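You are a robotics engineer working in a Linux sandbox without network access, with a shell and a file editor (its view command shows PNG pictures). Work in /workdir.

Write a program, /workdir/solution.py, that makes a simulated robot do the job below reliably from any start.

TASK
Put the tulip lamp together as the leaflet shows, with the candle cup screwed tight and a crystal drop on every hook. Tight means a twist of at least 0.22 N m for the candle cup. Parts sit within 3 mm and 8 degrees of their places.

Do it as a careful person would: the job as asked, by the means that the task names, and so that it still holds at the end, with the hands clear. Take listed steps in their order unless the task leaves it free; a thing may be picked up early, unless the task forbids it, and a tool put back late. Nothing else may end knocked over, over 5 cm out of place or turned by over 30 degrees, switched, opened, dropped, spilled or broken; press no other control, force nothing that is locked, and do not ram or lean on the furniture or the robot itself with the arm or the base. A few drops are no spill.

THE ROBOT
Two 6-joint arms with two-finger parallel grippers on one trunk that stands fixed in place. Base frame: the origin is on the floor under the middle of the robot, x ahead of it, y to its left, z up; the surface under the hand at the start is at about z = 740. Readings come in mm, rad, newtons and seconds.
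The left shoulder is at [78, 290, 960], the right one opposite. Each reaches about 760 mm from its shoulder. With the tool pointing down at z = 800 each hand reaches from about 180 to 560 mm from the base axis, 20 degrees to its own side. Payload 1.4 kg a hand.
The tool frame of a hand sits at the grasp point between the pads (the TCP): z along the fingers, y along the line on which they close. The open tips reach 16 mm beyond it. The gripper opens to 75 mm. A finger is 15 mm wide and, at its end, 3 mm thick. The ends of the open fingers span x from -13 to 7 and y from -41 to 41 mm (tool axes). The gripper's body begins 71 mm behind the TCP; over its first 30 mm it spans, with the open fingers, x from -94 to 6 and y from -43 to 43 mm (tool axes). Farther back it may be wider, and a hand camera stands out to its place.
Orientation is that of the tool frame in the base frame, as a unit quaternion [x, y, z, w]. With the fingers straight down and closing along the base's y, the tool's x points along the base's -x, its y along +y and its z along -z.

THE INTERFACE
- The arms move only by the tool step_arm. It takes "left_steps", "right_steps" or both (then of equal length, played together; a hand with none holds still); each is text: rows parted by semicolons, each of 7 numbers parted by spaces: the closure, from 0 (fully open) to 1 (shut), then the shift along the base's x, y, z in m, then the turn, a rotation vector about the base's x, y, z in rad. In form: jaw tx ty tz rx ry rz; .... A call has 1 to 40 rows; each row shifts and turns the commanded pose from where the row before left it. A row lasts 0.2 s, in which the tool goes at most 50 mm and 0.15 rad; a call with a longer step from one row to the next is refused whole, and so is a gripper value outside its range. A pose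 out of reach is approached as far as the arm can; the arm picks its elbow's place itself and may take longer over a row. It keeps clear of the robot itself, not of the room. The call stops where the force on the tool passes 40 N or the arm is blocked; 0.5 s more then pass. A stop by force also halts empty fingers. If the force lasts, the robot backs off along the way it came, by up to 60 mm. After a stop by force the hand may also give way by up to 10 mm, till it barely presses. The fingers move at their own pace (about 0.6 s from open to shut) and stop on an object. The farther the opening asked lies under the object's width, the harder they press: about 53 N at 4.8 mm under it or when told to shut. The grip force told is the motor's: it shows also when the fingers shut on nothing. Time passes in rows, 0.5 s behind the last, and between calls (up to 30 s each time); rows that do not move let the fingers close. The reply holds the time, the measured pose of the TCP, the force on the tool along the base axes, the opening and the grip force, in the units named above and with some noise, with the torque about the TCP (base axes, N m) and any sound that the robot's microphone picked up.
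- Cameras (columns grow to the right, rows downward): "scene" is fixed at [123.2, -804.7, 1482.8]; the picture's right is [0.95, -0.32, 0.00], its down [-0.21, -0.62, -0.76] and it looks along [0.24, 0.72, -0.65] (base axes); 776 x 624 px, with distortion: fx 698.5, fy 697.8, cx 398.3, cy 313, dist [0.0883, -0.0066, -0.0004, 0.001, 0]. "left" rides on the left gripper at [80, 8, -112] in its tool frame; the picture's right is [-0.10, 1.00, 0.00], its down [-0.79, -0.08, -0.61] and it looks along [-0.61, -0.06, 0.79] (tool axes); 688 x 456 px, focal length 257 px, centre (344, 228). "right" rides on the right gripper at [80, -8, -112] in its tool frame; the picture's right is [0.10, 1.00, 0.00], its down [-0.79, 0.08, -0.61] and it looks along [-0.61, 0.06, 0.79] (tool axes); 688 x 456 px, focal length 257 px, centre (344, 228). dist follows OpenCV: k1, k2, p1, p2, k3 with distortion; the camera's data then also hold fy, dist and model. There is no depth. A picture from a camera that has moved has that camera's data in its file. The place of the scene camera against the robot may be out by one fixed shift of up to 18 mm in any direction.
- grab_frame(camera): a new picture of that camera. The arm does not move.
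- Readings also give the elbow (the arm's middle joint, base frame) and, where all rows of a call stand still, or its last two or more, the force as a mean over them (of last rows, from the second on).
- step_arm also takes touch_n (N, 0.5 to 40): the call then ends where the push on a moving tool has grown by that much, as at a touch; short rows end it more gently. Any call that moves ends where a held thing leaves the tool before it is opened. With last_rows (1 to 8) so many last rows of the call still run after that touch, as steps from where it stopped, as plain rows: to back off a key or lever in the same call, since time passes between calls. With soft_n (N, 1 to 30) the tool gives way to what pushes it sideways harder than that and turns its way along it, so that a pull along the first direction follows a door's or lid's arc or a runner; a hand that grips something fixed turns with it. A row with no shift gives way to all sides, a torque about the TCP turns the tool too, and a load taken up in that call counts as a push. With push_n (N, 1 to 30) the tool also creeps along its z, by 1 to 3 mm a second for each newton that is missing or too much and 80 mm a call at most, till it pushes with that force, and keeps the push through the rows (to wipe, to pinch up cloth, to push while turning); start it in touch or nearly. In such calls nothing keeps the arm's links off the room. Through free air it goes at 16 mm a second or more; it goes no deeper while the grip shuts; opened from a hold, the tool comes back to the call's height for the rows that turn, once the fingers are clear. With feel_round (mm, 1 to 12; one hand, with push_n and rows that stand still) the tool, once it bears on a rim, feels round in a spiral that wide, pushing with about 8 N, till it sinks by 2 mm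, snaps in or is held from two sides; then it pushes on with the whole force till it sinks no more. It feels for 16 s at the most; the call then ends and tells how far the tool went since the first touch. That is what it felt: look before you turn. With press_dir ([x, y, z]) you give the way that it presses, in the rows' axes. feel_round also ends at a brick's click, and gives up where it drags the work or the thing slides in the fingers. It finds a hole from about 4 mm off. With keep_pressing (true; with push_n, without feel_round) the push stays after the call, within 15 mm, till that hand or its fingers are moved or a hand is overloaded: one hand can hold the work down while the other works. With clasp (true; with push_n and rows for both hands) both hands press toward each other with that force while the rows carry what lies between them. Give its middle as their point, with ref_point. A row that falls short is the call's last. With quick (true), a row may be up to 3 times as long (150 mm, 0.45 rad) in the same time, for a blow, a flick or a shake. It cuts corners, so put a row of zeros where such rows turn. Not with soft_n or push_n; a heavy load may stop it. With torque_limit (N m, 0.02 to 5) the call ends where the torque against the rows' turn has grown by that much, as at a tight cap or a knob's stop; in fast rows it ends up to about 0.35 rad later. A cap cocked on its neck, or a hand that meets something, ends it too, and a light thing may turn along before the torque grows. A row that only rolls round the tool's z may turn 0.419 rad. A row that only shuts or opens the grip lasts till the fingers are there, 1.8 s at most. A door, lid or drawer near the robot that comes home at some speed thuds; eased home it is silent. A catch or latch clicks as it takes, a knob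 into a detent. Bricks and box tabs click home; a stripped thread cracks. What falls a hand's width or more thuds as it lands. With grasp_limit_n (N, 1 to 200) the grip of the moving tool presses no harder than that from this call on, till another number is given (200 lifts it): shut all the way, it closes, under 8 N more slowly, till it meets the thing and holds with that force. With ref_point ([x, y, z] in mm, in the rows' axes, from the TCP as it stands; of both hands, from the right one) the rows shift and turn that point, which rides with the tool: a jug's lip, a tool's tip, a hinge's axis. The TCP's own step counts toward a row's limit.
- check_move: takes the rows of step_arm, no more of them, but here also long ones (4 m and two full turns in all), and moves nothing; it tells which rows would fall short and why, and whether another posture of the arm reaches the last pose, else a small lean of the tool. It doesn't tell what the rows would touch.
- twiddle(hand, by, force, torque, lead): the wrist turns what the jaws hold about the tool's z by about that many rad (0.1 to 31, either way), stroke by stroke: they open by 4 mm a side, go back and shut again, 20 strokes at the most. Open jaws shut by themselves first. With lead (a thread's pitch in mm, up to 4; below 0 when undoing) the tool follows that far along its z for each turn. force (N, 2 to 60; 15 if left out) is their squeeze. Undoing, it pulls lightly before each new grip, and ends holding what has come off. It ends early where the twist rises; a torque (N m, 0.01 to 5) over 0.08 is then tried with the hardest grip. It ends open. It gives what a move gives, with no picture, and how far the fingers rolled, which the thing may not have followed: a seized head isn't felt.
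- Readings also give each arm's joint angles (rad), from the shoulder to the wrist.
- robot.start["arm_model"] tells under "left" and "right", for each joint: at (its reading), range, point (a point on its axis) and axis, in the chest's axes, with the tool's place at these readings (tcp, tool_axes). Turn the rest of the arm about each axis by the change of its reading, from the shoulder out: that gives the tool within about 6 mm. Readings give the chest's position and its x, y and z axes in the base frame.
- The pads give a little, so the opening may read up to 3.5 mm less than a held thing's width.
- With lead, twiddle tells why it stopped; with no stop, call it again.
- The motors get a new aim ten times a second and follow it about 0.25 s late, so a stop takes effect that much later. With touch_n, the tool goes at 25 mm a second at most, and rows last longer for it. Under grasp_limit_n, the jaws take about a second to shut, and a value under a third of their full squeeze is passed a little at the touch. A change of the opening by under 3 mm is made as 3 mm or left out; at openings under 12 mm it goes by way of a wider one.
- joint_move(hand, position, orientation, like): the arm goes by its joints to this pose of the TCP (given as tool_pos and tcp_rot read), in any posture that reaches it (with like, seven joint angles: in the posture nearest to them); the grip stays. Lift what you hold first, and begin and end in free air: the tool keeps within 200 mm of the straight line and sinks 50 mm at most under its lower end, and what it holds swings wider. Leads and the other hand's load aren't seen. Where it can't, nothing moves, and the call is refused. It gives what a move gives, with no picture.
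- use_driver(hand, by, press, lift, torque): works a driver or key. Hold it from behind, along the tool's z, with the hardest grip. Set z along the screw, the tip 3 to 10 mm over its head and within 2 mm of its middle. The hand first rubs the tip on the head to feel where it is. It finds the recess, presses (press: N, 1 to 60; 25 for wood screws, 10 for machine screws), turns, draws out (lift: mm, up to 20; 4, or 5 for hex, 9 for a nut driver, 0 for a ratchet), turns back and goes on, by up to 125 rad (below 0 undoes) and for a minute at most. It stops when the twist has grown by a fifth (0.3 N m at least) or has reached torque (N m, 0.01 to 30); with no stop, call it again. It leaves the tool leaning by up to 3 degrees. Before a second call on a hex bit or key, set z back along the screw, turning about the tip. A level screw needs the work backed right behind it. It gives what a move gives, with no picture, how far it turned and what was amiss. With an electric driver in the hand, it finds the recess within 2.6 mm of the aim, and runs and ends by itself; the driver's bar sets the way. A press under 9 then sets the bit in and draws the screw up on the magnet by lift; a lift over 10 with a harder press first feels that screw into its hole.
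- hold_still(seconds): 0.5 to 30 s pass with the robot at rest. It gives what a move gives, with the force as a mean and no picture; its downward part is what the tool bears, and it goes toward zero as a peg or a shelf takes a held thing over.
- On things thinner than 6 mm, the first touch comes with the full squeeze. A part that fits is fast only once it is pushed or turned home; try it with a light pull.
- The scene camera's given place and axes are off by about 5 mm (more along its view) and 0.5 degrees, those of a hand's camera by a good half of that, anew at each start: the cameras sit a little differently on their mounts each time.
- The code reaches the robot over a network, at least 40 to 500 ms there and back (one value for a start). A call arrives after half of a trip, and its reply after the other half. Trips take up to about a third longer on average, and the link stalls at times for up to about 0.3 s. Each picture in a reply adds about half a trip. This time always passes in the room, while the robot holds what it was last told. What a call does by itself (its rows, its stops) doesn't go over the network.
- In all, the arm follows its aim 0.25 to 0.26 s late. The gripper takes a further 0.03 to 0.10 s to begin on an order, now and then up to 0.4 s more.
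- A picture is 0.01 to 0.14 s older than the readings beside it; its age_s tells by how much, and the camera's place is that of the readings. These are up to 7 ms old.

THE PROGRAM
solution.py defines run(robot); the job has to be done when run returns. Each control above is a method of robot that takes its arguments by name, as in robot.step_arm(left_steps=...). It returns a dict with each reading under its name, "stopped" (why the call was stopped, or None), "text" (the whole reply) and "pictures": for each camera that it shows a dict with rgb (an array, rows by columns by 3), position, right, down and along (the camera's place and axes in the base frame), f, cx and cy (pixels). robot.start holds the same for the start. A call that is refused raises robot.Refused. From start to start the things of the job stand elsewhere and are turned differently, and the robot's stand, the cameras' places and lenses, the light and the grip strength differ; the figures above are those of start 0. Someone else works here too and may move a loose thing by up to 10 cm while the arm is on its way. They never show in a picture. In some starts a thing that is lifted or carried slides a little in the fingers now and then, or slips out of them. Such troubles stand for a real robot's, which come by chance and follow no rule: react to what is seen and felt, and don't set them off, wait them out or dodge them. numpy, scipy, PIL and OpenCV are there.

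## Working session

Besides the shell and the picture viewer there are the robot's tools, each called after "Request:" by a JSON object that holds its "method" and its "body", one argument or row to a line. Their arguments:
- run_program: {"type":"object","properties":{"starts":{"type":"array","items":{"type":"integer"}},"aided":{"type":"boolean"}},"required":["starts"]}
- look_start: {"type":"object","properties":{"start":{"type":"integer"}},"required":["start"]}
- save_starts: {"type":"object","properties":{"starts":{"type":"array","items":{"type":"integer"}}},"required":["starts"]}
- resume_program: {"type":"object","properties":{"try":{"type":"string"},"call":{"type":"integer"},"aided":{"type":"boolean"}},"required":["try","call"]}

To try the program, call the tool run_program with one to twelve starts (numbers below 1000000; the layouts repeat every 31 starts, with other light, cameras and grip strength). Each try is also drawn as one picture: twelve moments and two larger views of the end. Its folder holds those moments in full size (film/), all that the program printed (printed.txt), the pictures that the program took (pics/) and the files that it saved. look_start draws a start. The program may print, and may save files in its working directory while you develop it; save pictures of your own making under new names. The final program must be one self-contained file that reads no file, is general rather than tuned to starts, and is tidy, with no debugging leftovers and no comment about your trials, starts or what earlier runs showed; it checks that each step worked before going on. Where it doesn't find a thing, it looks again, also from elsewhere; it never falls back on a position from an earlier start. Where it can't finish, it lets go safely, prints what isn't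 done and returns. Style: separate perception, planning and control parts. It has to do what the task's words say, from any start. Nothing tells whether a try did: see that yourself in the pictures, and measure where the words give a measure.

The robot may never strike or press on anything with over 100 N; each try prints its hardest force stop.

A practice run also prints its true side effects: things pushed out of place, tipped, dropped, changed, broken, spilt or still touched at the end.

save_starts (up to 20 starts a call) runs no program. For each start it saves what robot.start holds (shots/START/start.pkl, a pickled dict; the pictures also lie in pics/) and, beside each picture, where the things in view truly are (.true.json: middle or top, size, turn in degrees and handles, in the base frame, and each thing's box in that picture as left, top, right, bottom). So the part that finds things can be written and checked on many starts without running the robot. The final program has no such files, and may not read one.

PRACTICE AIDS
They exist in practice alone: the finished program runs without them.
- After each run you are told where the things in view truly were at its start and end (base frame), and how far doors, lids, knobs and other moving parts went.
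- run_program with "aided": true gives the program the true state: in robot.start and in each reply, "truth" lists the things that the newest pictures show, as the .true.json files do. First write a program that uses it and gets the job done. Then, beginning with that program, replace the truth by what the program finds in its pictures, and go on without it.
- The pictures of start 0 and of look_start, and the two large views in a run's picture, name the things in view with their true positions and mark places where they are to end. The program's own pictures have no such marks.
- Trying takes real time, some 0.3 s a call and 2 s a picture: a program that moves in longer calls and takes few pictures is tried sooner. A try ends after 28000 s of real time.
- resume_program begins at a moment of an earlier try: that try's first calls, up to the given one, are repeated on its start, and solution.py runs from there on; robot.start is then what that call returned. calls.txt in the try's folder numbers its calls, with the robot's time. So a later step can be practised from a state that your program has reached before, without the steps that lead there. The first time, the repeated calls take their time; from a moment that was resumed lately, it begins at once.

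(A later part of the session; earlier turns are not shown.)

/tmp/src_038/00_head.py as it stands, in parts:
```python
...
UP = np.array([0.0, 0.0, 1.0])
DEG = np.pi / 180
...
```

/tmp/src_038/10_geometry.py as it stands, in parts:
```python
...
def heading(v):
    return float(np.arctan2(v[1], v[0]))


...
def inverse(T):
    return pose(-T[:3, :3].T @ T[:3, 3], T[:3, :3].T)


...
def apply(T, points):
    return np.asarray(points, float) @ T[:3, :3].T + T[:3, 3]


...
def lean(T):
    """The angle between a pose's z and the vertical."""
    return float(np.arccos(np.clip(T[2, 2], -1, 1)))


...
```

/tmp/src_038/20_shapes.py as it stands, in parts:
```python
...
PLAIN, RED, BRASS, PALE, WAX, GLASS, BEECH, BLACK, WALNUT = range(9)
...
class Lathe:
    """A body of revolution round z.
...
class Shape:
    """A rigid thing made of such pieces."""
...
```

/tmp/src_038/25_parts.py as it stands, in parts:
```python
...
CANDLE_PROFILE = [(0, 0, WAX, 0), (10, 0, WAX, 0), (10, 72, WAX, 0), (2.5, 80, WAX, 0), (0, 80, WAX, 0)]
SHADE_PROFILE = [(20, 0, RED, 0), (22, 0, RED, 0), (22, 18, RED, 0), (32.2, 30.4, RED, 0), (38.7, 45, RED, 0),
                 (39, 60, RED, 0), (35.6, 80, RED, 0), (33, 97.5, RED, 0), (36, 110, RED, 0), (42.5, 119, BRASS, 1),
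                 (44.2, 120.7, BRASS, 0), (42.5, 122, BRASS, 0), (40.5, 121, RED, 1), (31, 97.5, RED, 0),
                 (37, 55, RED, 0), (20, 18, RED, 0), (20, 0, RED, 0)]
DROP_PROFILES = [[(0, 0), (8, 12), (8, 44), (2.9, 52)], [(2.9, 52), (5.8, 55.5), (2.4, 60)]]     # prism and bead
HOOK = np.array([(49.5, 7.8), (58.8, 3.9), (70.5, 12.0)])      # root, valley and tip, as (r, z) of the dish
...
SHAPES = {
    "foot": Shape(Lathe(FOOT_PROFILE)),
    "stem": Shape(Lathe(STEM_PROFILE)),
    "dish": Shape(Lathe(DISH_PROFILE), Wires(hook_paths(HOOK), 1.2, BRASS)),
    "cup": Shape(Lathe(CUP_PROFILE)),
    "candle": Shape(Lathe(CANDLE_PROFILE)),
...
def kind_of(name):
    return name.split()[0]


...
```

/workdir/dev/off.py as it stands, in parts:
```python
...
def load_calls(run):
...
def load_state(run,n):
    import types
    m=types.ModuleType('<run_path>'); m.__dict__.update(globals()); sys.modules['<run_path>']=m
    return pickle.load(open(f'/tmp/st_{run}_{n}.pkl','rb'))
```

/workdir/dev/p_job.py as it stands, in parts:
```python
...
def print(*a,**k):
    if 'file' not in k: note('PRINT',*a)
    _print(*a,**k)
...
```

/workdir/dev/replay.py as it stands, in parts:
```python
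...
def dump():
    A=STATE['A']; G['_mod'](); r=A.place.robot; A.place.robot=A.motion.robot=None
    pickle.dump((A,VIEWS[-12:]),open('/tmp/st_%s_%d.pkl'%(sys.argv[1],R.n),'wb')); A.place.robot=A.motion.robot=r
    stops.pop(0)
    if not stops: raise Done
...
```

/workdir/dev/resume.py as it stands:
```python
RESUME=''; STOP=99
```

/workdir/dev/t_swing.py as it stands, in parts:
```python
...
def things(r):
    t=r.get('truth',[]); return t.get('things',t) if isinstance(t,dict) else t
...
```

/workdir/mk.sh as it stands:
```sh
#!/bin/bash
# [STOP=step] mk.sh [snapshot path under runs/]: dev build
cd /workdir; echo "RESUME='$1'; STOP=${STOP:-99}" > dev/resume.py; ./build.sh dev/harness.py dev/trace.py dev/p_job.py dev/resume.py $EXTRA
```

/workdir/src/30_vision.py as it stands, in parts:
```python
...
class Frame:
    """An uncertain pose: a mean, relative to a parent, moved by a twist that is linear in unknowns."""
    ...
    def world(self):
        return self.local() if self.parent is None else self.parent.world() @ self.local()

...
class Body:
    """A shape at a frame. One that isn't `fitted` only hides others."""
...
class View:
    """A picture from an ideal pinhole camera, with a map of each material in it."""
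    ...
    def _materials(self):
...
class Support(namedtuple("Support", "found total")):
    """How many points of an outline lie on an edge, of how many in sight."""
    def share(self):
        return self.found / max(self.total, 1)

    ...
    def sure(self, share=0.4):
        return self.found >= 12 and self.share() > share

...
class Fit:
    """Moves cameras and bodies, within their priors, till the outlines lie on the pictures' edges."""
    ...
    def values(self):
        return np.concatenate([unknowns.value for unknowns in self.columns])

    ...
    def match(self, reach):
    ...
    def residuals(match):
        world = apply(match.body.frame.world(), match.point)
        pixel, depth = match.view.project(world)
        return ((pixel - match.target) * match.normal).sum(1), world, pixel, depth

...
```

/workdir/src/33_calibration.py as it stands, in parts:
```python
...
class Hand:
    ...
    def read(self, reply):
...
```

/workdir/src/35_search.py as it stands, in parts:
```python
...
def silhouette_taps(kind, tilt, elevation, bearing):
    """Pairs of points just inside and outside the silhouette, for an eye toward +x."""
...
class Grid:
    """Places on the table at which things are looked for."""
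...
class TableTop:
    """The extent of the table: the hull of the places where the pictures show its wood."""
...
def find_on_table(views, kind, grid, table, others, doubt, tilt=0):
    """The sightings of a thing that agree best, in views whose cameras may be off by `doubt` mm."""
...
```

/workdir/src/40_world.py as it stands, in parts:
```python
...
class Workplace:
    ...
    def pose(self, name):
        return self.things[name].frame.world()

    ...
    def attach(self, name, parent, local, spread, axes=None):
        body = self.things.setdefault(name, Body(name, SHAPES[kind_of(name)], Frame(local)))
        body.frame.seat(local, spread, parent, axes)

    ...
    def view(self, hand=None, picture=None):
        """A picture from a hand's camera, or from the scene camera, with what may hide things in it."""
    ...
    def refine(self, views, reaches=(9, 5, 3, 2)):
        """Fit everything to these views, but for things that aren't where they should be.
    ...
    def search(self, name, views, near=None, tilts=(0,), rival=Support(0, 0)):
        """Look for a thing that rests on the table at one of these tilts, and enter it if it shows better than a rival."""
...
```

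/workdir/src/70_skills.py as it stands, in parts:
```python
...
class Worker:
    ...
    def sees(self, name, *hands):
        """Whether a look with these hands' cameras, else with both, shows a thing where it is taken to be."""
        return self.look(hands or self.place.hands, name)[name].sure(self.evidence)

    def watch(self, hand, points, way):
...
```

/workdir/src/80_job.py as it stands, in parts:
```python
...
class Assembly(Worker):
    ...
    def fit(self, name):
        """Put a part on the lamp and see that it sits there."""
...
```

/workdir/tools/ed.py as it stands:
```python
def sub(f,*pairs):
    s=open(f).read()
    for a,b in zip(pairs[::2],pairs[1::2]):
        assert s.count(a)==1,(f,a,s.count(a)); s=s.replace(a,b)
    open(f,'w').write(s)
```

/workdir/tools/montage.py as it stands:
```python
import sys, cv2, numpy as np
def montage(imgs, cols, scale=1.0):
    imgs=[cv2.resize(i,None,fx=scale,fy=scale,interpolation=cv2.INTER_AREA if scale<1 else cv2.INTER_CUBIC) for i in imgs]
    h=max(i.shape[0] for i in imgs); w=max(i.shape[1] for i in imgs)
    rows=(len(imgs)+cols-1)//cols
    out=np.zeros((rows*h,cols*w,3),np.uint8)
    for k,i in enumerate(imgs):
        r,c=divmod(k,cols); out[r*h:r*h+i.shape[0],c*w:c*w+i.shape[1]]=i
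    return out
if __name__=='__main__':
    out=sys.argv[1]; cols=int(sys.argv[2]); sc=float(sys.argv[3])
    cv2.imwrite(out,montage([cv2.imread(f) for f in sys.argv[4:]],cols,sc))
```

```bash
cd /workdir; for r in runs/04[012]_start*; do n=$(awk '/fit shade/{f=1} f&&/enter shade/{e=1} e&&/let_go/{g=1} g&&/look LR/{print $1; exit}' $r/log.txt); [ -n "$n" ] && echo $(basename $r) $n; done > /tmp/shade_calls.txt; time (cat /tmp/shade_calls.txt | xargs -P2 -L1 timeout 250 python3 dev/replay.py 2>&1 | tail -30); ls /tmp/st_* | wc -l
```

```text
saved
saved
saved
saved
saved
saved
saved
saved
saved
saved
saved
saved
saved
saved
saved
saved
saved
saved
saved
saved
60
real	3m5.336s
user	5m52.932s
sys	0m7.755s
```

```bash
cd /workdir; cat > /tmp/c.py <<'EOF'
exec(open('/workdir/dev/off.py').read())
out=[]
for l in open('/tmp/shade_calls.txt'):
    run,n=l.split(); A,V=load_state(run,int(n)); P=A.place; V=V[-2:]
    P.attach('shade',P.things['foot'].frame,pose(163*UP),(1,1,0,.015,.015,0))
    P.things['shade'].fitted=False
    s=P.refine(V)
    C={n:r for n,_,_,r in load_calls('runs/'+run)}; t=C[int(n)]['truth']; t=t.get('things',t) if isinstance(t,dict) else t
    F=[x for x in t if x['name']=='lamp foot']; S=[x for x in t if x['name']=='tulip shade']
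    print(run,n,s['foot'], F and S and (np.array(S[0]['centre'])-F[0]['centre'],S[0]['tilt']), [np.round((inverse(P.pose('shade'))@v.frame.world())[:3,3]) for v in V])
    out.append((run,[(np.uint8(np.clip(v.rgb,0,255)),v.f,v.centre,inverse(P.pose('shade'))@v.frame.world()) for v in V]))
pickle.dump(out,open('/tmp/shade_views.pkl','wb'))
EOF
python3 /tmp/c.py; rm /tmp/st_04[01]*
```

```text
040_start131 697 Support(found=np.float64(1129.5277349948883), total=np.float64(1870.0)) (array([ -2.,   0., 241.]), 1) [array([-101.,  -34.,  343.]), array([ 261., -113.,   61.])]
040_start138 451 Support(found=np.float64(1264.933349609375), total=np.float64(1696.0)) (array([  0.,  -2., 148.]), 0) [array([-64., -90., 283.]), array([ 247., -143.,   61.])]
040_start140 466 Support(found=np.float64(1115.754077911377), total=np.float64(1583.0)) (array([  1.,   0., 148.]), 0) [array([-272.,   93.,   54.]), array([ 43., -90., 290.])]
040_start141 523 Support(found=np.float64(1064.1507606506348), total=np.float64(1688.0)) (array([  1.,  -1., 148.]), 0) [array([ 82.,  78., 276.]), array([-170.,  231.,   58.])]
040_start142 510 Support(found=np.float64(718.0358567237854), total=np.float64(1077.0)) (array([  1.,   0., 148.]), 0) [array([-63., -84., 272.]), array([282.,  40.,  56.])]
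040_start144 471 Support(found=np.float64(1249.1561584472656), total=np.float64(1682.0)) (array([  1.,   1., 148.]), 0) [array([-88., -74., 273.]), array([ 180., -223.,   58.])]
040_start146 456 Support(found=np.float64(1112.947021484375), total=np.float64(1593.0)) (array([  0.,  -2., 148.]), 0) [array([-96., -59., 285.]), array([ 137., -252.,   58.])]
041_start149 465 Support(found=np.float64(1136.335126876831), total=np.float64(1629.0)) (array([ -1.,  -1., 148.]), 0) [array([ -11., -110.,  279.]), array([289.,  14.,  58.])]
041_start150 510 Support(found=np.float64(572.2282638549805), total=np.float64(986.0)) (array([  1.,   0., 148.]), 0) [array([-99., -28., 286.]), array([270., -96.,  62.])]
041_start151 433 Support(found=np.float64(1217.6650047302246), total=np.float64(1662.0)) (array([  0.,  -1., 148.]), 0) [array([-112.,   14.,  287.]), array([ -34., -284.,   60.])]
041_start152 475 Support(found=np.float64(1068.7480430603027), total=np.float64(1693.0)) (array([  1.,  -1., 148.]), 0) [array([121., 261.,  57.]), array([-98., -44., 280.])]
041_start153 493 Support(found=np.float64(1196.324405670166), total=np.float64(1661.0)) (array([  1.,   1., 148.]), 0) [array([-87., -47., 289.]), array([ 264., -114.,   53.])]
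041_start176 457 Support(found=np.float64(1073.2341327667236), total=np.float64(1596.0)) (array([  1.,   0., 148.]), 0) [array([ -9., 101., 299.]), array([-223., -181.,   54.])]
042_start155 478 Support(found=np.float64(563.6311984062195), total=np.float64(820.0)) (array([ -1.,   0., 148.]), 0) [array([106., 126., 219.]), array([-176.,  223.,   61.])]
042_start160 508 Support(found=np.float64(439.2761650085449), total=np.float64(689.0)) (array([  1.,   0., 148.]), 0) [array([201., 206.,  64.]), array([-100.,  115.,  215.])]
042_start162 468 Support(found=np.float64(934.4975719451904), total=np.float64(1426.0)) (array([  0.,   0., 148.]), 0) [array([  77., -134.,  223.]), array([257., 130.,  54.])]
042_start163 462 Support(found=np.float64(1077.0044898986816), total=np.float64(1503.0)) (array([  1.,  -1., 148.]), 0) [array([-39., 147., 227.]), array([-177., -227.,   57.])]
042_start174 546 Support(found=np.float64(951.7509002685547), total=np.float64(1333.0)) (array([  0.,   1., 148.]), 0) [array([-124., -100.,  218.]), array([ 196., -209.,   59.])]
042_start179 485 Support(found=np.float64(543.0918159484863), total=np.float64(777.0)) (array([  1.,   0., 148.]), 0) [array([-151.,   27.,  214.]), array([-155., -239.,   63.])]
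042_start185 505 Support(found=np.float64(1225.1693107709289), total=np.float64(1862.0)) (array([  1.,   0., 148.]), 0) [array([-130.,   56.,  226.]), array([  47., -282.,   57.])]
```

```bash
cd /workdir; cat > /tmp/c.py <<'EOF'
exec(open('/workdir/dev/off.py').read())
D=pickle.load(open('/tmp/shade_views.pkl','rb'))[1:]
S=7; r,z=np.meshgrid(np.arange(18,50,1/S),np.arange(128,8,-1/S)); ims=[]
for run,V in D:
    for rgb,f,c,T in V:
        if T[2,3]>100: continue
        eye=T[:3,3]; d=np.hypot(*eye[:2])
        for s in (1,-1):
            a=heading(eye)+s*np.arccos(r/d); p=np.stack([r*np.cos(a),r*np.sin(a),z],-1)
            l=apply(inverse(T),p); px=c+f*l[...,:2]/l[...,2:]-.5
            im=cv2.remap(rgb,px.astype(np.float32),None,cv2.INTER_CUBIC)[...,::-1].copy()
            ims.append(im)
good=[im for im in ims if im.mean(2)[:, :40].mean()>0]
def draw(im):
    im=im.copy()
    pts=np.array([((a-18)*S,(128-b)*S) for a,b,_,_ in SHADE_PROFILE]); cv2.polylines(im,[np.int32(pts)],False,(0,255,0),1); return im
med=np.uint8(np.median(ims,axis=0))
cv2.imwrite('view/m.png',np.hstack([draw(med),med]+[draw(i) for i in ims[:14:2]]))
EOF
python3 /tmp/c.py
```

```text
(no output)
```

View /workdir/view/m.png

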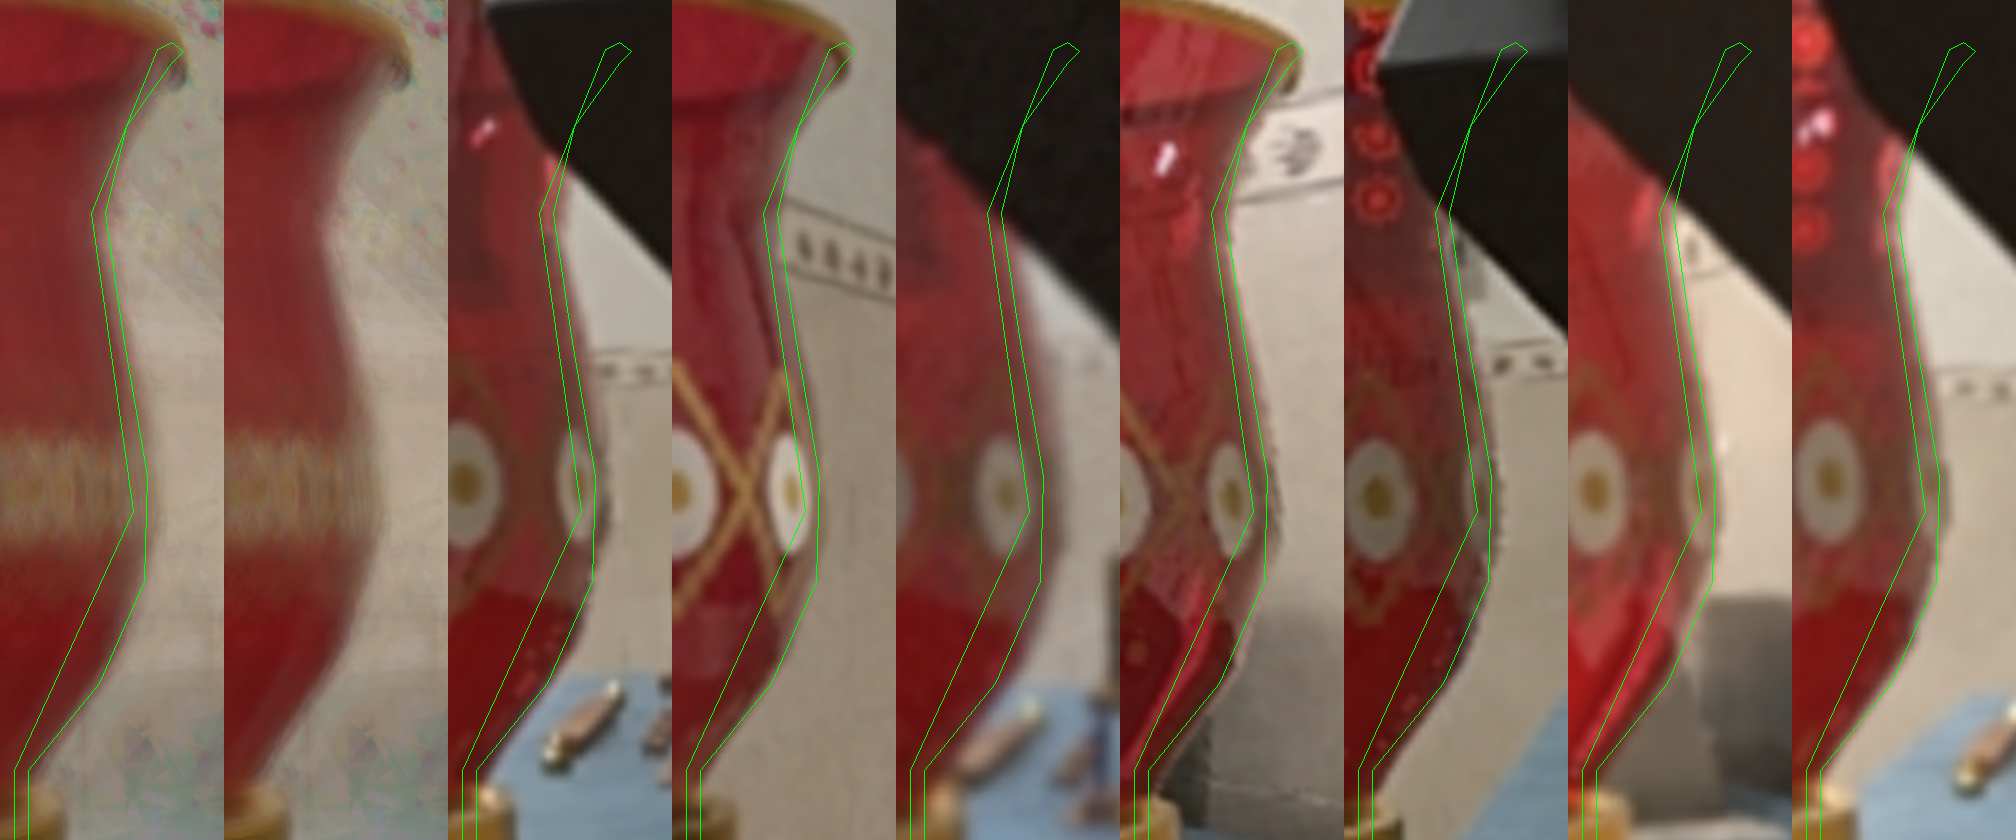

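```bash
cd /workdir; cat > /tmp/sh.py <<'EOF'
exec(open('/workdir/dev/off.py').read())
D=pickle.load(open('/tmp/shade_views.pkl','rb'))[1:]
VS=[]
for run,V in D:
    vs=[]
    for rgb,f,c,T in V:
        v=View(dict(rgb=rgb,f=f,cx=c[0],cy=c[1]),Frame(T)); v.rgb=rgb.astype(np.float32); v.maps=v._materials().astype(np.float32); vs.append(v)
    VS.append(vs)
CUP=Body('cup',SHAPES['cup'],Frame(pose(-23*UP)),False)
def evaluate(prof,zfree=0,hist=False):
    sh=Shape(Lathe(prof)); out=[]; R=[]
    for vs in VS:
        b=Body('shade',sh,Frame(np.eye(4),(1.5,1.5,zfree,.012,.012,0))); fit=Fit(vs,[b,CUP]).run((6,4,3,2))
        T=b.frame.world(); out.append([T[2,3],lean(T)/DEG]+[Support((m.strength*(np.abs(fit.residuals(m)[0])<1.2)).sum(),len(m.point)).share() for m in sorted(fit.matches,key=lambda m:m.view.frame.world()[2,3])])
        if hist:
            fit.match(5)
            for m in fit.matches:
                e,w,px,d=fit.residuals(m); R.append(np.c_[np.hypot(*m.point[:,:2].T),m.point[:,2],-e*d/m.view.f,m.strength,np.full(len(e),m.view.frame.world()[2,3]>100)])
    out=np.array(out); print('z %.1f sd %.1f lean %.1f  side %.2f top %.2f (min %.2f)'%(out[:,0].mean(),out[:,0].std(),out[:,1].mean(),out[:,2].mean(),out[:,3].mean(),out[:,3].min()))
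    if hist:
        R=np.vstack(R); zs=np.array([p[1] for p in prof]); rs=np.array([p[0] for p in prof])
        for top in (0,1):
            print('top' if top else 'side')
            for k in range(len(prof)-1):
                for kind in 'cb':
                    on=np.hypot(R[:,0]-rs[k],R[:,1]-zs[k])<1e-3
                    if kind=='b':
                        d=np.array([rs[k+1]-rs[k],zs[k+1]-zs[k]]); rel=R[:,:2]-(rs[k],zs[k]); t=rel@d/(d@d); on=(t>1e-3)&(t<.999)&(np.abs(rel[:,0]*d[1]-rel[:,1]*d[0])<1e-3)
                    on&=R[:,4]==top
                    if on.sum()>30: print('  ',kind,prof[k][:2],on.sum(),np.round(100*np.histogram(R[on,2],np.arange(-2.25,2.3,.5),weights=R[on,3])[0]/on.sum()).astype(int))
    return out
EOF
cat /tmp/sh.py > /tmp/c.py; cat >> /tmp/c.py <<'EOF'
evaluate(SHADE_PROFILE,0,True); evaluate(SHADE_PROFILE,4)
EOF
time python3 /tmp/c.py
```

```text
z 0.0 sd 0.0 lean 1.1  side 0.39 top 0.54 (min 0.33)
side
   c (22, 0) 31 [0 0 0 0 0 0 0 0 0]
   b (22, 0) 76 [3 2 9 4 3 4 4 1 0]
   b (22, 18) 190 [ 6  6 16 16 16 14  7  7  2]
   b (32.2, 30.4) 190 [ 7  4 10 13 17 12  9  5  1]
   b (38.7, 45) 164 [4 4 3 2 3 0 0 1 0]
   b (39, 60) 228 [5 7 7 3 9 6 5 3 1]
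   b (35.6, 80) 190 [ 6 10 12 15 17  9  5  1  0]
   b (33, 97.5) 152 [ 2  7 10 10 12 14  7  2  1]
   b (36, 110) 114 [6 7 5 5 2 1 0 0 0]
   c (42.5, 119) 766 [ 1  1  8 11 16 10  6  4  1]
   b (42.5, 119) 38 [0 0 0 0 0 0 1 1 0]
   c (44.2, 120.7) 269 [0 0 0 1 1 2 3 2 2]
   b (44.2, 120.7) 38 [ 0  0  0  1  1  3 13  4  0]
   c (42.5, 122) 530 [ 0  1  5 10 12  7  3  1  3]
top
   c (32.2, 30.4) 121 [0 0 0 1 1 1 2 0 0]
   b (32.2, 30.4) 84 [0 0 1 1 5 1 1 0 0]
   c (38.7, 45) 489 [4 2 1 2 1 1 1 1 0]
   b (38.7, 45) 204 [4 4 6 4 4 3 3 3 1]
   c (39, 60) 114 [1 3 3 8 5 1 4 4 0]
   b (39, 60) 112 [5 7 6 7 8 7 2 1 1]
   b (35.6, 80) 68 [0 1 0 7 3 2 1 1 0]
   c (42.5, 119) 70 [13 47  7 30  3  0  0  0  0]
   c (44.2, 120.7) 1598 [ 0  0  0  4 29 33 13  7  2]
   c (42.5, 122) 218 [0 0 0 0 5 2 3 3 1]
   c (40.5, 121) 1742 [ 2  4  8 26 39  7  4  2  0]
   c (31, 97.5) 290 [3 2 2 1 1 0 0 0 0]
z 1.0 sd 1.0 lean 0.9  side 0.43 top 0.60 (min 0.48)
real	0m2.840s
user	0m2.587s
sys	0m0.426s
```

```bash
cd /workdir; cat /tmp/sh.py > /tmp/c.py; cat >> /tmp/c.py <<'EOF'
import io,contextlib
def prof(p):
    rc,zc,tr,tz,r30,r45,r56,r68,r80,r97,r108,zn=p
    ring=[(rc+tr*np.cos(a*DEG),zc+tz*np.sin(a*DEG),BRASS,0) for a in (-90,-30,30,90)]
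    ring[0]=ring[0][:3]+(1,)
    return ([(20,0,RED,0),(22,0,RED,0),(22,zn,RED,0),(r30,30,RED,0),(r45,45,RED,0),(r56,56,RED,0),(r68,68,RED,0),(r97,97,RED,0),(r108,108,RED,0)]+ring+
      [(rc-tr*r80,zc+tz*.4,RED,1),(r97-2,97,RED,0),(37,55,RED,0),(20,18,RED,0),(20,0,RED,0)])
def score(p):
    with contextlib.redirect_stdout(io.StringIO()): o=evaluate(prof(p),1.0)
    return o[:,2].mean()+o[:,3].mean()-.05*abs(o[:,0].mean())-.03*o[:,1].mean()
p=np.array([42.7,118.8,2.,2.,32.5,38.7,39.8,38.4,1,33.3,36,17.]); best=score(p); print(best)
import time; t=time.time()
for step in (.6,.4,.25,.25):
    for k in range(len(p)):
        for s in (1,-1):
            moved=False
            while time.time()-t<480:
                q=p.copy(); q[k]+=s*step*(.5 if k in(2,3,8) else 1); v=score(q)
                if v<=best+.001: break
                p,best,moved=q,v,True
            if moved: break
    print(step,round(best,3),np.round(p,2).tolist(),flush=True)
P=[tuple(round(float(x),1) for x in r[:2])+r[2:] for r in prof(p)]; print(P); evaluate(P,0,True); evaluate(P,4)
EOF
time python3 /tmp/c.py
```

```text
0.8880200887849188
0.6 1.057 [43.3, 120.0, 2.0, 1.7, 31.3, 38.7, 39.2, 37.8, 1.0, 33.3, 30.0, 17.0]
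0.4 1.058 [43.3, 120.0, 2.0, 1.7, 31.3, 38.7, 39.2, 37.8, 1.0, 32.9, 30.0, 17.0]
0.25 1.071 [43.3, 120.25, 2.12, 1.58, 31.3, 38.7, 39.2, 37.8, 1.0, 32.9, 30.0, 17.0]
0.25 1.071 [43.3, 120.25, 2.12, 1.58, 31.3, 38.7, 39.2, 37.8, 1.0, 32.9, 30.0, 17.0]
[(20.0, 0.0, 1, 0), (22.0, 0.0, 1, 0), (22.0, 17.0, 1, 0), (31.3, 30.0, 1, 0), (38.7, 45.0, 1, 0), (39.2, 56.0, 1, 0), (37.8, 68.0, 1, 0), (32.9, 97.0, 1, 0), (30.0, 108.0, 1, 0), (43.3, 118.7, 2, 1), (45.1, 119.5, 2, 0), (45.1, 121.0, 2, 0), (43.3, 121.8, 2, 0), (41.2, 120.9, 1, 1), (30.9, 97.0, 1, 0), (37.0, 55.0, 1, 0), (20.0, 18.0, 1, 0), (20.0, 0.0, 1, 0)]
z 0.0 sd 0.0 lean 0.8  side 0.38 top 0.65 (min 0.51)
side
   b (22.0, 0.0) 67 [0 3 3 6 2 1 1 6 0]
   b (22.0, 17.0) 190 [ 5  3 10 13 26 17  6  7  3]
   b (31.3, 30.0) 190 [ 3  7  6  8 14 16 11  6  6]
   b (38.7, 45.0) 114 [3 1 3 0 5 3 1 1 1]
   b (39.2, 56.0) 152 [2 2 1 2 1 0 1 0 0]
   b (37.8, 68.0) 342 [ 6  8  8 11 14 11  4  4  2]
   b (32.9, 97.0) 38 [ 0  5 11  8 11  8  8 10  8]
   b (30.0, 108.0) 68 [4 6 9 2 4 1 1 0 0]
   c (43.3, 118.7) 826 [ 1  1  2  7 15 14  8  2  1]
   c (45.1, 119.5) 237 [0 0 1 1 0 1 1 0 1]
   c (45.1, 121.0) 280 [0 0 0 4 7 5 5 1 1]
   b (45.1, 121.0) 38 [ 0  0  1  7 14  5  7  1  5]
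   c (43.3, 121.8) 424 [ 0  0  2 12 14  6  4  2  1]
top
   c (31.3, 30.0) 105 [0 2 0 0 1 1 1 1 0]
   b (31.3, 30.0) 90 [0 1 1 4 2 1 1 1 0]
   c (38.7, 45.0) 483 [1 1 1 1 1 1 1 1 0]
   b (38.7, 45.0) 152 [4 1 1 2 4 0 3 1 0]
   c (39.2, 56.0) 127 [5 3 2 4 5 5 2 0 1]
   b (39.2, 56.0) 78 [ 2  4  5  9 10 11  5  4  2]
   b (37.8, 68.0) 126 [5 7 3 6 2 4 2 0 0]
   c (45.1, 119.5) 739 [ 1  1  7 30 33 23  3  0  0]
   b (45.1, 119.5) 36 [ 3  0  0 36 56  6  0  0  0]
   c (45.1, 121.0) 1202 [ 1  0  3 26 29  8  3  1  0]
   c (41.2, 120.9) 1774 [ 0  1  4 19 44 18  3  1  0]
z -0.0 sd 1.0 lean 0.5  side 0.42 top 0.67 (min 0.55)
real	1m5.774s
user	1m5.446s
sys	0m0.418s
```

```bash
cd /workdir; cat /tmp/sh.py > /tmp/c.py; cat >> /tmp/c.py <<'EOF'
def P(body,rim=[(43.3,118.5,BRASS,1),(45,119.4,BRASS,0),(45,121,BRASS,0),(43.3,121.8,BRASS,0),(41.2,120.9,RED,1)]):
    return [(20,0,RED,0),(22,0,RED,0)]+[(r,z,m,0) for r,z,m in body]+rim+[(31,97.5,RED,0),(37,55,RED,0),(20,18,RED,0),(20,0,RED,0)]
R,N=RED,PLAIN
for name,body in dict(
  old=[(22,18,R),(32.2,30.4,R),(38.7,45,R),(39,60,R),(35.6,80,R),(33,97.5,R),(36,110,R)],
  old17=[(22,17,R),(32.2,30.4,R),(38.7,45,R),(39,60,R),(35.6,80,R),(33,97.5,R),(36,110,R)],
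  true=[(22,16,R),(33,30,R),(39,45,R),(40,57,R),(38.8,68,R),(33.5,97,R),(35.5,108,R)],
  plain=[(22,16,R),(33,30,R),(39,45,N),(40,57,N),(38.8,68,R),(33.5,97,R),(35.5,108,R)],
  plain2=[(22,16.5,R),(32.4,30,R),(39,45,N),(40,57,N),(38.5,68,R),(33.2,97,R),(35.5,108,N)],
  plain3=[(22,16.5,R),(32.4,30,N),(39,45,N),(40,57,N),(38.5,68,R),(33.2,97,R),(35.5,108,N)],
  ).items():
    print(name); evaluate(P(body),0); evaluate(P(body),4)
EOF
time python3 /tmp/c.py
```

```text
old
z 0.0 sd 0.0 lean 0.8  side 0.39 top 0.61 (min 0.52)
z 0.1 sd 1.0 lean 0.5  side 0.43 top 0.62 (min 0.55)
old17
z 0.0 sd 0.0 lean 0.8  side 0.39 top 0.61 (min 0.52)
z 0.1 sd 1.0 lean 0.5  side 0.43 top 0.62 (min 0.55)
true
z 0.0 sd 0.0 lean 0.8  side 0.35 top 0.61 (min 0.52)
z 0.2 sd 1.0 lean 0.4  side 0.40 top 0.62 (min 0.53)
plain
z 0.0 sd 0.0 lean 0.7  side 0.41 top 0.71 (min 0.56)
z 0.2 sd 1.0 lean 0.5  side 0.46 top 0.72 (min 0.58)
plain2
z 0.0 sd 0.0 lean 0.6  side 0.47 top 0.71 (min 0.58)
z 0.2 sd 1.0 lean 0.5  side 0.52 top 0.73 (min 0.60)
plain3
z 0.0 sd 0.0 lean 0.6  side 0.48 top 0.74 (min 0.56)
z 0.2 sd 1.0 lean 0.5  side 0.53 top 0.76 (min 0.66)
real	0m9.111s
user	0m8.701s
sys	0m0.475s
```

```bash
cd /workdir; cat > /tmp/e.py <<'EOF'
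import sys,re; sys.path.insert(0,'tools')
s=open('src/25_parts.py').read()
a=s.index('SHADE_PROFILE = '); b=s.index('DROP_PROFILES')
s=s[:a]+'''SHADE_PROFILE = [(20, 0, RED, 0), (22, 0, RED, 0), (22, 16.5, RED, 0), (32.4, 30, RED, 0), (39, 45, PLAIN, 0),
                 (40, 57, PLAIN, 0), (38.5, 68, RED, 0), (33.2, 97, RED, 0), (35.5, 108, PLAIN, 0), (43.3, 118.5, BRASS, 1),
                 (45, 119.4, BRASS, 0), (45, 121, BRASS, 0), (43.3, 121.8, BRASS, 0), (41.2, 120.9, RED, 1),
                 (31, 97.5, RED, 0), (37, 55, RED, 0), (20, 18, RED, 0), (20, 0, RED, 0)]
'''+s[b:]
open('src/25_parts.py','w').write(s)
EOF
python3 /tmp/e.py; ./mk.sh; cat > dev/t_shade_find.py <<'EOF'
exec(open('/workdir/dev/off.py').read())
OLD=[(20, 0, RED, 0), (22, 0, RED, 0), (22, 18, RED, 0), (32.2, 30.4, RED, 0), (38.7, 45, RED, 0),(39, 60, RED, 0), (35.6, 80, RED, 0), (33, 97.5, RED, 0), (36, 110, RED, 0), (42.5, 119, BRASS, 1),(44.2, 120.7, BRASS, 0), (42.5, 122, BRASS, 0), (40.5, 121, RED, 1), (31, 97.5, RED, 0),(37, 55, RED, 0), (20, 18, RED, 0), (20, 0, RED, 0)]
run=sys.argv[1]; n=int(sys.argv[2]); A,V=load_state(run,n); P=A.place
P.table=P.table or TableTop(V); out=''
for prof in (OLD,SHADE_PROFILE):
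    SHAPES['shade']=Shape(Lathe(prof)); silhouette_taps.cache_clear()
    P.things={}
    P.search('foot',V); grid=Grid((170, -660), (1060, 660), 8.0)
    S=find_on_table(V,'shade',grid,P.table,list(P.things.values()),45)
    out+=' | %s n%d %s'%(S[0].pose[:2,3],len(S),np.round([100*s.score for s in S[:4]]))
print(run,out)
EOF
grep -h -m3 "survey\|set_foot" runs/042_start185/log.txt
```

```text
2952 solution.py
   0     0s    0c survey
  23    32s   19c set_foot
```

```bash
cd /workdir; grep -n "SHADE_PROFILE" -A4 src/25_parts.py | head -8; for r in 042_start185 042_start160 042_start174 041_start150 041_start154 040_start131 042_start179 040_start142; do echo $r 23; done > /tmp/l.txt; cat /tmp/l.txt | xargs -P2 -L1 timeout 200 python3 dev/replay.py 2>&1 | tail -3; cat /tmp/l.txt | xargs -P2 -L1 timeout 100 python3 dev/t_shade_find.py 2>&1 | tail -12
```

```text
13:SHADE_PROFILE = [(20, 0, RED, 0), (22, 0, RED, 0), (22, 16.5, RED, 0), (32.4, 30, RED, 0), (39, 45, PLAIN, 0),
14-                 (40, 57, PLAIN, 0), (38.5, 68, RED, 0), (33.2, 97, RED, 0), (35.5, 108, PLAIN, 0), (43.3, 118.5, BRASS, 1),
15-                 (45, 119.4, BRASS, 0), (45, 121, BRASS, 0), (43.3, 121.8, BRASS, 0), (41.2, 120.9, RED, 1),
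16-                 (31, 97.5, RED, 0), (37, 55, RED, 0), (20, 18, RED, 0), (20, 0, RED, 0)]
17-DROP_PROFILES = [[(0, 0), (8, 12), (8, 44), (2.9, 52)], [(2.9, 52), (5.8, 55.5), (2.4, 60)]]     # prism and bead
--
43:    "shade": Shape(Lathe(SHADE_PROFILE)),
44-    "drop": Shape(*map(faceted, DROP_PROFILES), Wires(eye_path(EYE_HEIGHT, EYE_RADIUS), 1.0, BRASS)),
saved
saved
saved
042_start160  | [834. 284.] n8 [74. 73. 73. 70.] | [834. 284.] n8 [77. 77. 77. 75.]
042_start185  | [754. -12.] n8 [72. 64. 62. 60.] | [754. -12.] n8 [77. 71. 66. 64.]
041_start150  | [570. 284.] n8 [67. 66. 57. 49.] | [570. 284.] n8 [67. 67. 61. 49.]
042_start174  | [802. 132.] n6 [72. 70. 68. 67.] | [794. 132.] n6 [77. 75. 74. 73.]
041_start154  | [746. -20.] n8 [73. 71. 60. 59.] | [746. -20.] n8 [74. 74. 66. 64.]
040_start131  | [314. 260.] n8 [69. 64. 64. 57.] | [314. 252.] n8 [69. 65. 63. 62.]
042_start179  | [522. 300.] n9 [60. 60. 59. 58.] | [522. 300.] n9 [61. 61. 60. 57.]
040_start142  | [498.  44.] n10 [65. 64. 62. 60.] | [498.  44.] n10 [66. 65. 63. 61.]
```

```bash
cd /workdir; rm -f /tmp/st_04[012]*_23.pkl; n=$(grep -n "!! approach" runs/042_start160/log.txt | head -1 | cut -d: -f1); sed -n $((n-22)),$((n+3))p runs/042_start160/log.txt | cut -c1-200; python3 dev/ov.py 042_start185 3.5 2 187,drop_3,110 189,drop_3,110
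```

```text
 188   468s  103c  make_handy drop 6
 188   468s  116c  turn_lamp 0.00
 188   468s  116c  pick_up drop 6
 188   468s  119c   approach drop 6 Pick(right,tilt55,az0) [..1]
 189   492s  119c    jaws R (30,) -> 29.8
 190   498s  119c    follow R miss[ 8.3 -1.2 -5.9] q[  0  57 -29 -29  -4   1] bias[  0   6  23 -34  -1  -1] load[0 0 0 0] F[0 0 0] 
 191   498s  119c    look R fo:42/160 ra:76/863 st:8/26 dr6:79/153 ho:58/25 | cup[ -0.3   0.7 140.9] lean0.0 TRUE c[0. 0.] z140.0 t0 ft0
 192   502s  119c    follow R miss[ 4.8 -0.8 -7.8] q[  1  44 -26  -8  -1  -1] bias[  0  11  18 -36  -1  -1] load[0 0 0 0] F[0 0 0] 
 193   502s  120c    look R ra:75/926 dr5:87/168 dr6:81/181 ho:71/17 | cup[ -0.3   0.7 140.9] lean0.0 TRUE c[0. 0.] z140.0 t0 ft0
 194   505s  120c    follow R miss[ 1.8 -0.4 -8.2] q[  1  35 -20   2   2   1] bias[  0  16  13 -36  -1  -1] load[0 0 0 0] F[ 0  1 -1] 
 195   506s  120c     nudge [12.   3.7] [  2.1 -11.4   2.7  16.8   4.6   0.7]
 196   508s  120c     nudge [12.   5.3] [ -2.  -10.    2.8   9.6   6.1  -0.5]
 197   510s  120c     nudge [12.  -4.8] [  0.6 -10.3   0.6  15.3  -8.1   1. ]
 197   510s  120c    trim R 5.75
 198   510s  120c    look R ra:72/960 dr5:81/181 dr6:76/195 ho:82/14 | cup[ -0.3   0.7 140.9] lean0.0 TRUE c[0. 0.] z140.0 t0 ft0
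 199   512s  120c    follow R miss[ 5.  -1.5  1.3] q[ -1  12 -10 -17   0   3] bias[  0  16   9 -42  -1  -1] load[0 0 0 0] F[ 0  0 -1] 
 200   512s  120c    look R ra:77/902 dr5:84/165 dr6:85/181 ho:80/18 | cup[ -0.3   0.7 140.9] lean0.0 TRUE c[0. 0.] z140.0 t0 ft0
 201   515s  120c    follow R miss[ 0.7 -0.3 -7.1] q[  0  28 -14   2   0   2] bias[  0  21   4 -41  -1  -1] load[0 0 0 0] F[-1  1 -1] 
 202   516s  120c     nudge [12.   3.4] [ 1.8 -5.1  0.5 10.   8.3  0.9]
 203   518s  120c     nudge [12.  -0.2] [ 0.7 -8.3  0.3 14.6  0.4 -1.2]
 204   519s  120c     nudge [12.   1.3] [-0.4 -7.6  0.4 15.1  0.2 -0.6]
 204   519s  120c    trim R 3.87
 204   519s  120c    !! approach the fingers don't get round the drop 6
 204   519s  120c   !! pick_up the fingers don't get round the drop 6
 204   519s  120c  !! hang the fingers don't get round the drop 6
 204   519s  120c PRINT Trouble: the fingers don't get round the drop 6
```

View /workdir/view/m.png

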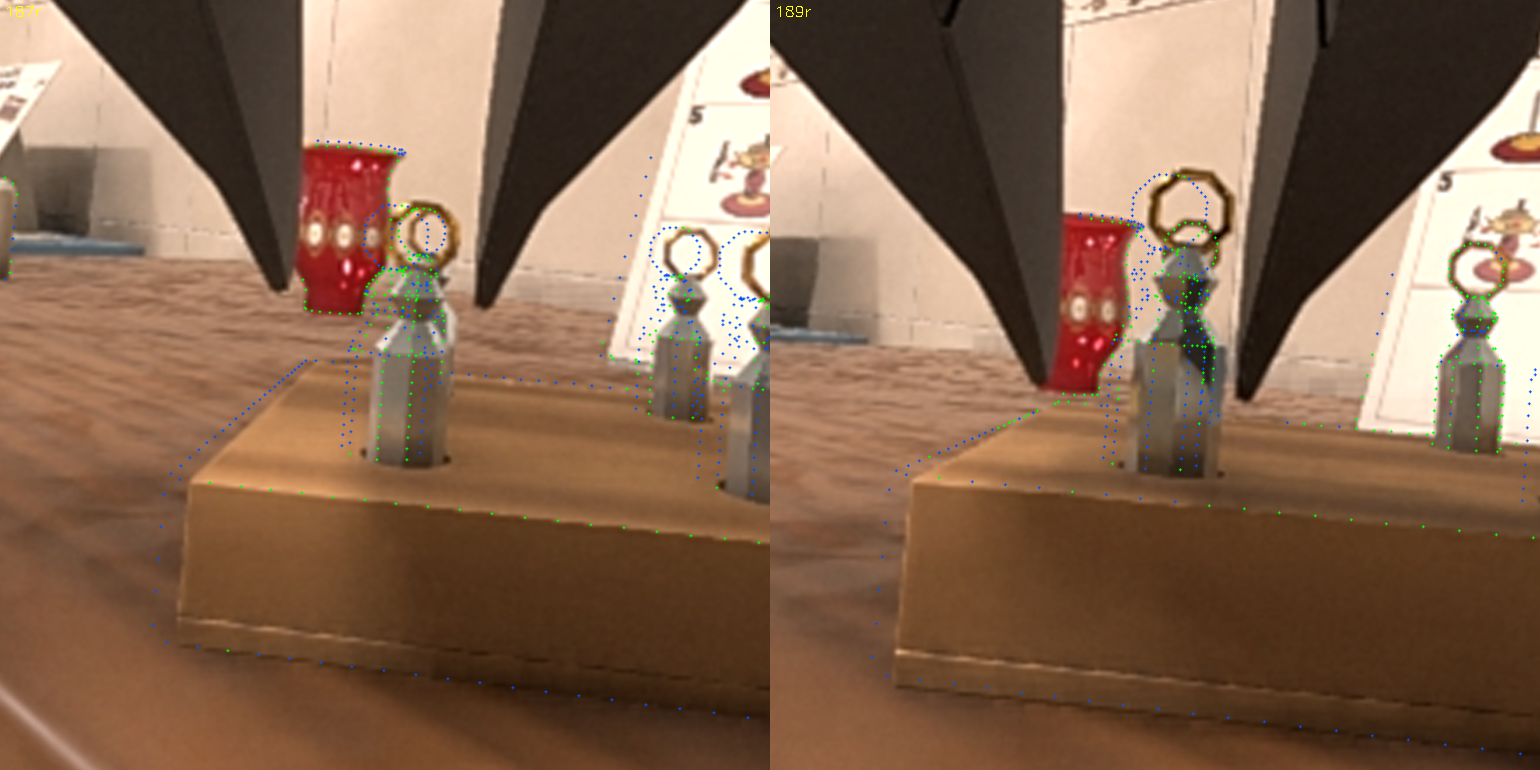

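```bash
cd /workdir; cat > /tmp/e.py <<'EOF'
import sys; sys.path.insert(0,'tools')
from ed import sub
sub('src/70_skills.py','''[name].sure(self.evidence)
''','''[name].sure(self.evidence + 0.1 * (kind_of(name) == "drop"))
''')
EOF
python3 /tmp/e.py; grep -h " look " runs/04[012]_start*/log.txt | grep -o "dr[1-6]:[0-9]*/[0-9]*[^|]*| drop [1-6] eye" | head -0; python3 - <<'EOF'
import re,glob,numpy as np
a=[];h=[]
for f in glob.glob('/workdir/runs/04[012]_start*/log.txt'):
    cur=None;mode=None
    for l in open(f):
        m=re.search(r' approach drop (\d)',l)
        if m: cur=m.group(1);mode=a
        if cur and 'jaws' in l and '(0,' in l: mode=h
        if ' watch ' in l or 'recover' in l: cur=None
        if cur and ' look ' in l:
            m=re.search(r'dr%s:(\d+)/(\d+)'%cur,l)
            if m: mode.append((int(m.group(1)),f.split('/')[-2]))
for x in (a,h): print(len(x),np.percentile([v for v,_ in x],[1,5,25,50]),sorted(x)[:10])
EOF
./mk.sh
```

```text
276 [54.25 58.75 69.   75.  ] [(26, '042_start185'), (41, '042_start185'), (52, '042_start162'), (55, '041_start176'), (55, '042_start162'), (56, '042_start162'), (57, '040_start141'), (57, '040_start141'), (57, '041_start176'), (57, '042_start162')]
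134 [55.  57.  63.  67.5] [(52, '042_start162'), (55, '040_start141'), (55, '040_start141'), (56, '041_start150'), (56, '041_start176'), (57, '041_start150'), (57, '041_start150'), (57, '042_start162'), (58, '041_start176'), (58, '041_start176')]
2952 solution.py
```

```bash
cd /workdir; sed -i 's/self.evidence + 0.1 \* (kind_of/self.evidence + 0.07 * (kind_of/' src/70_skills.py; ./mk.sh
```

```text
2952 solution.py
```

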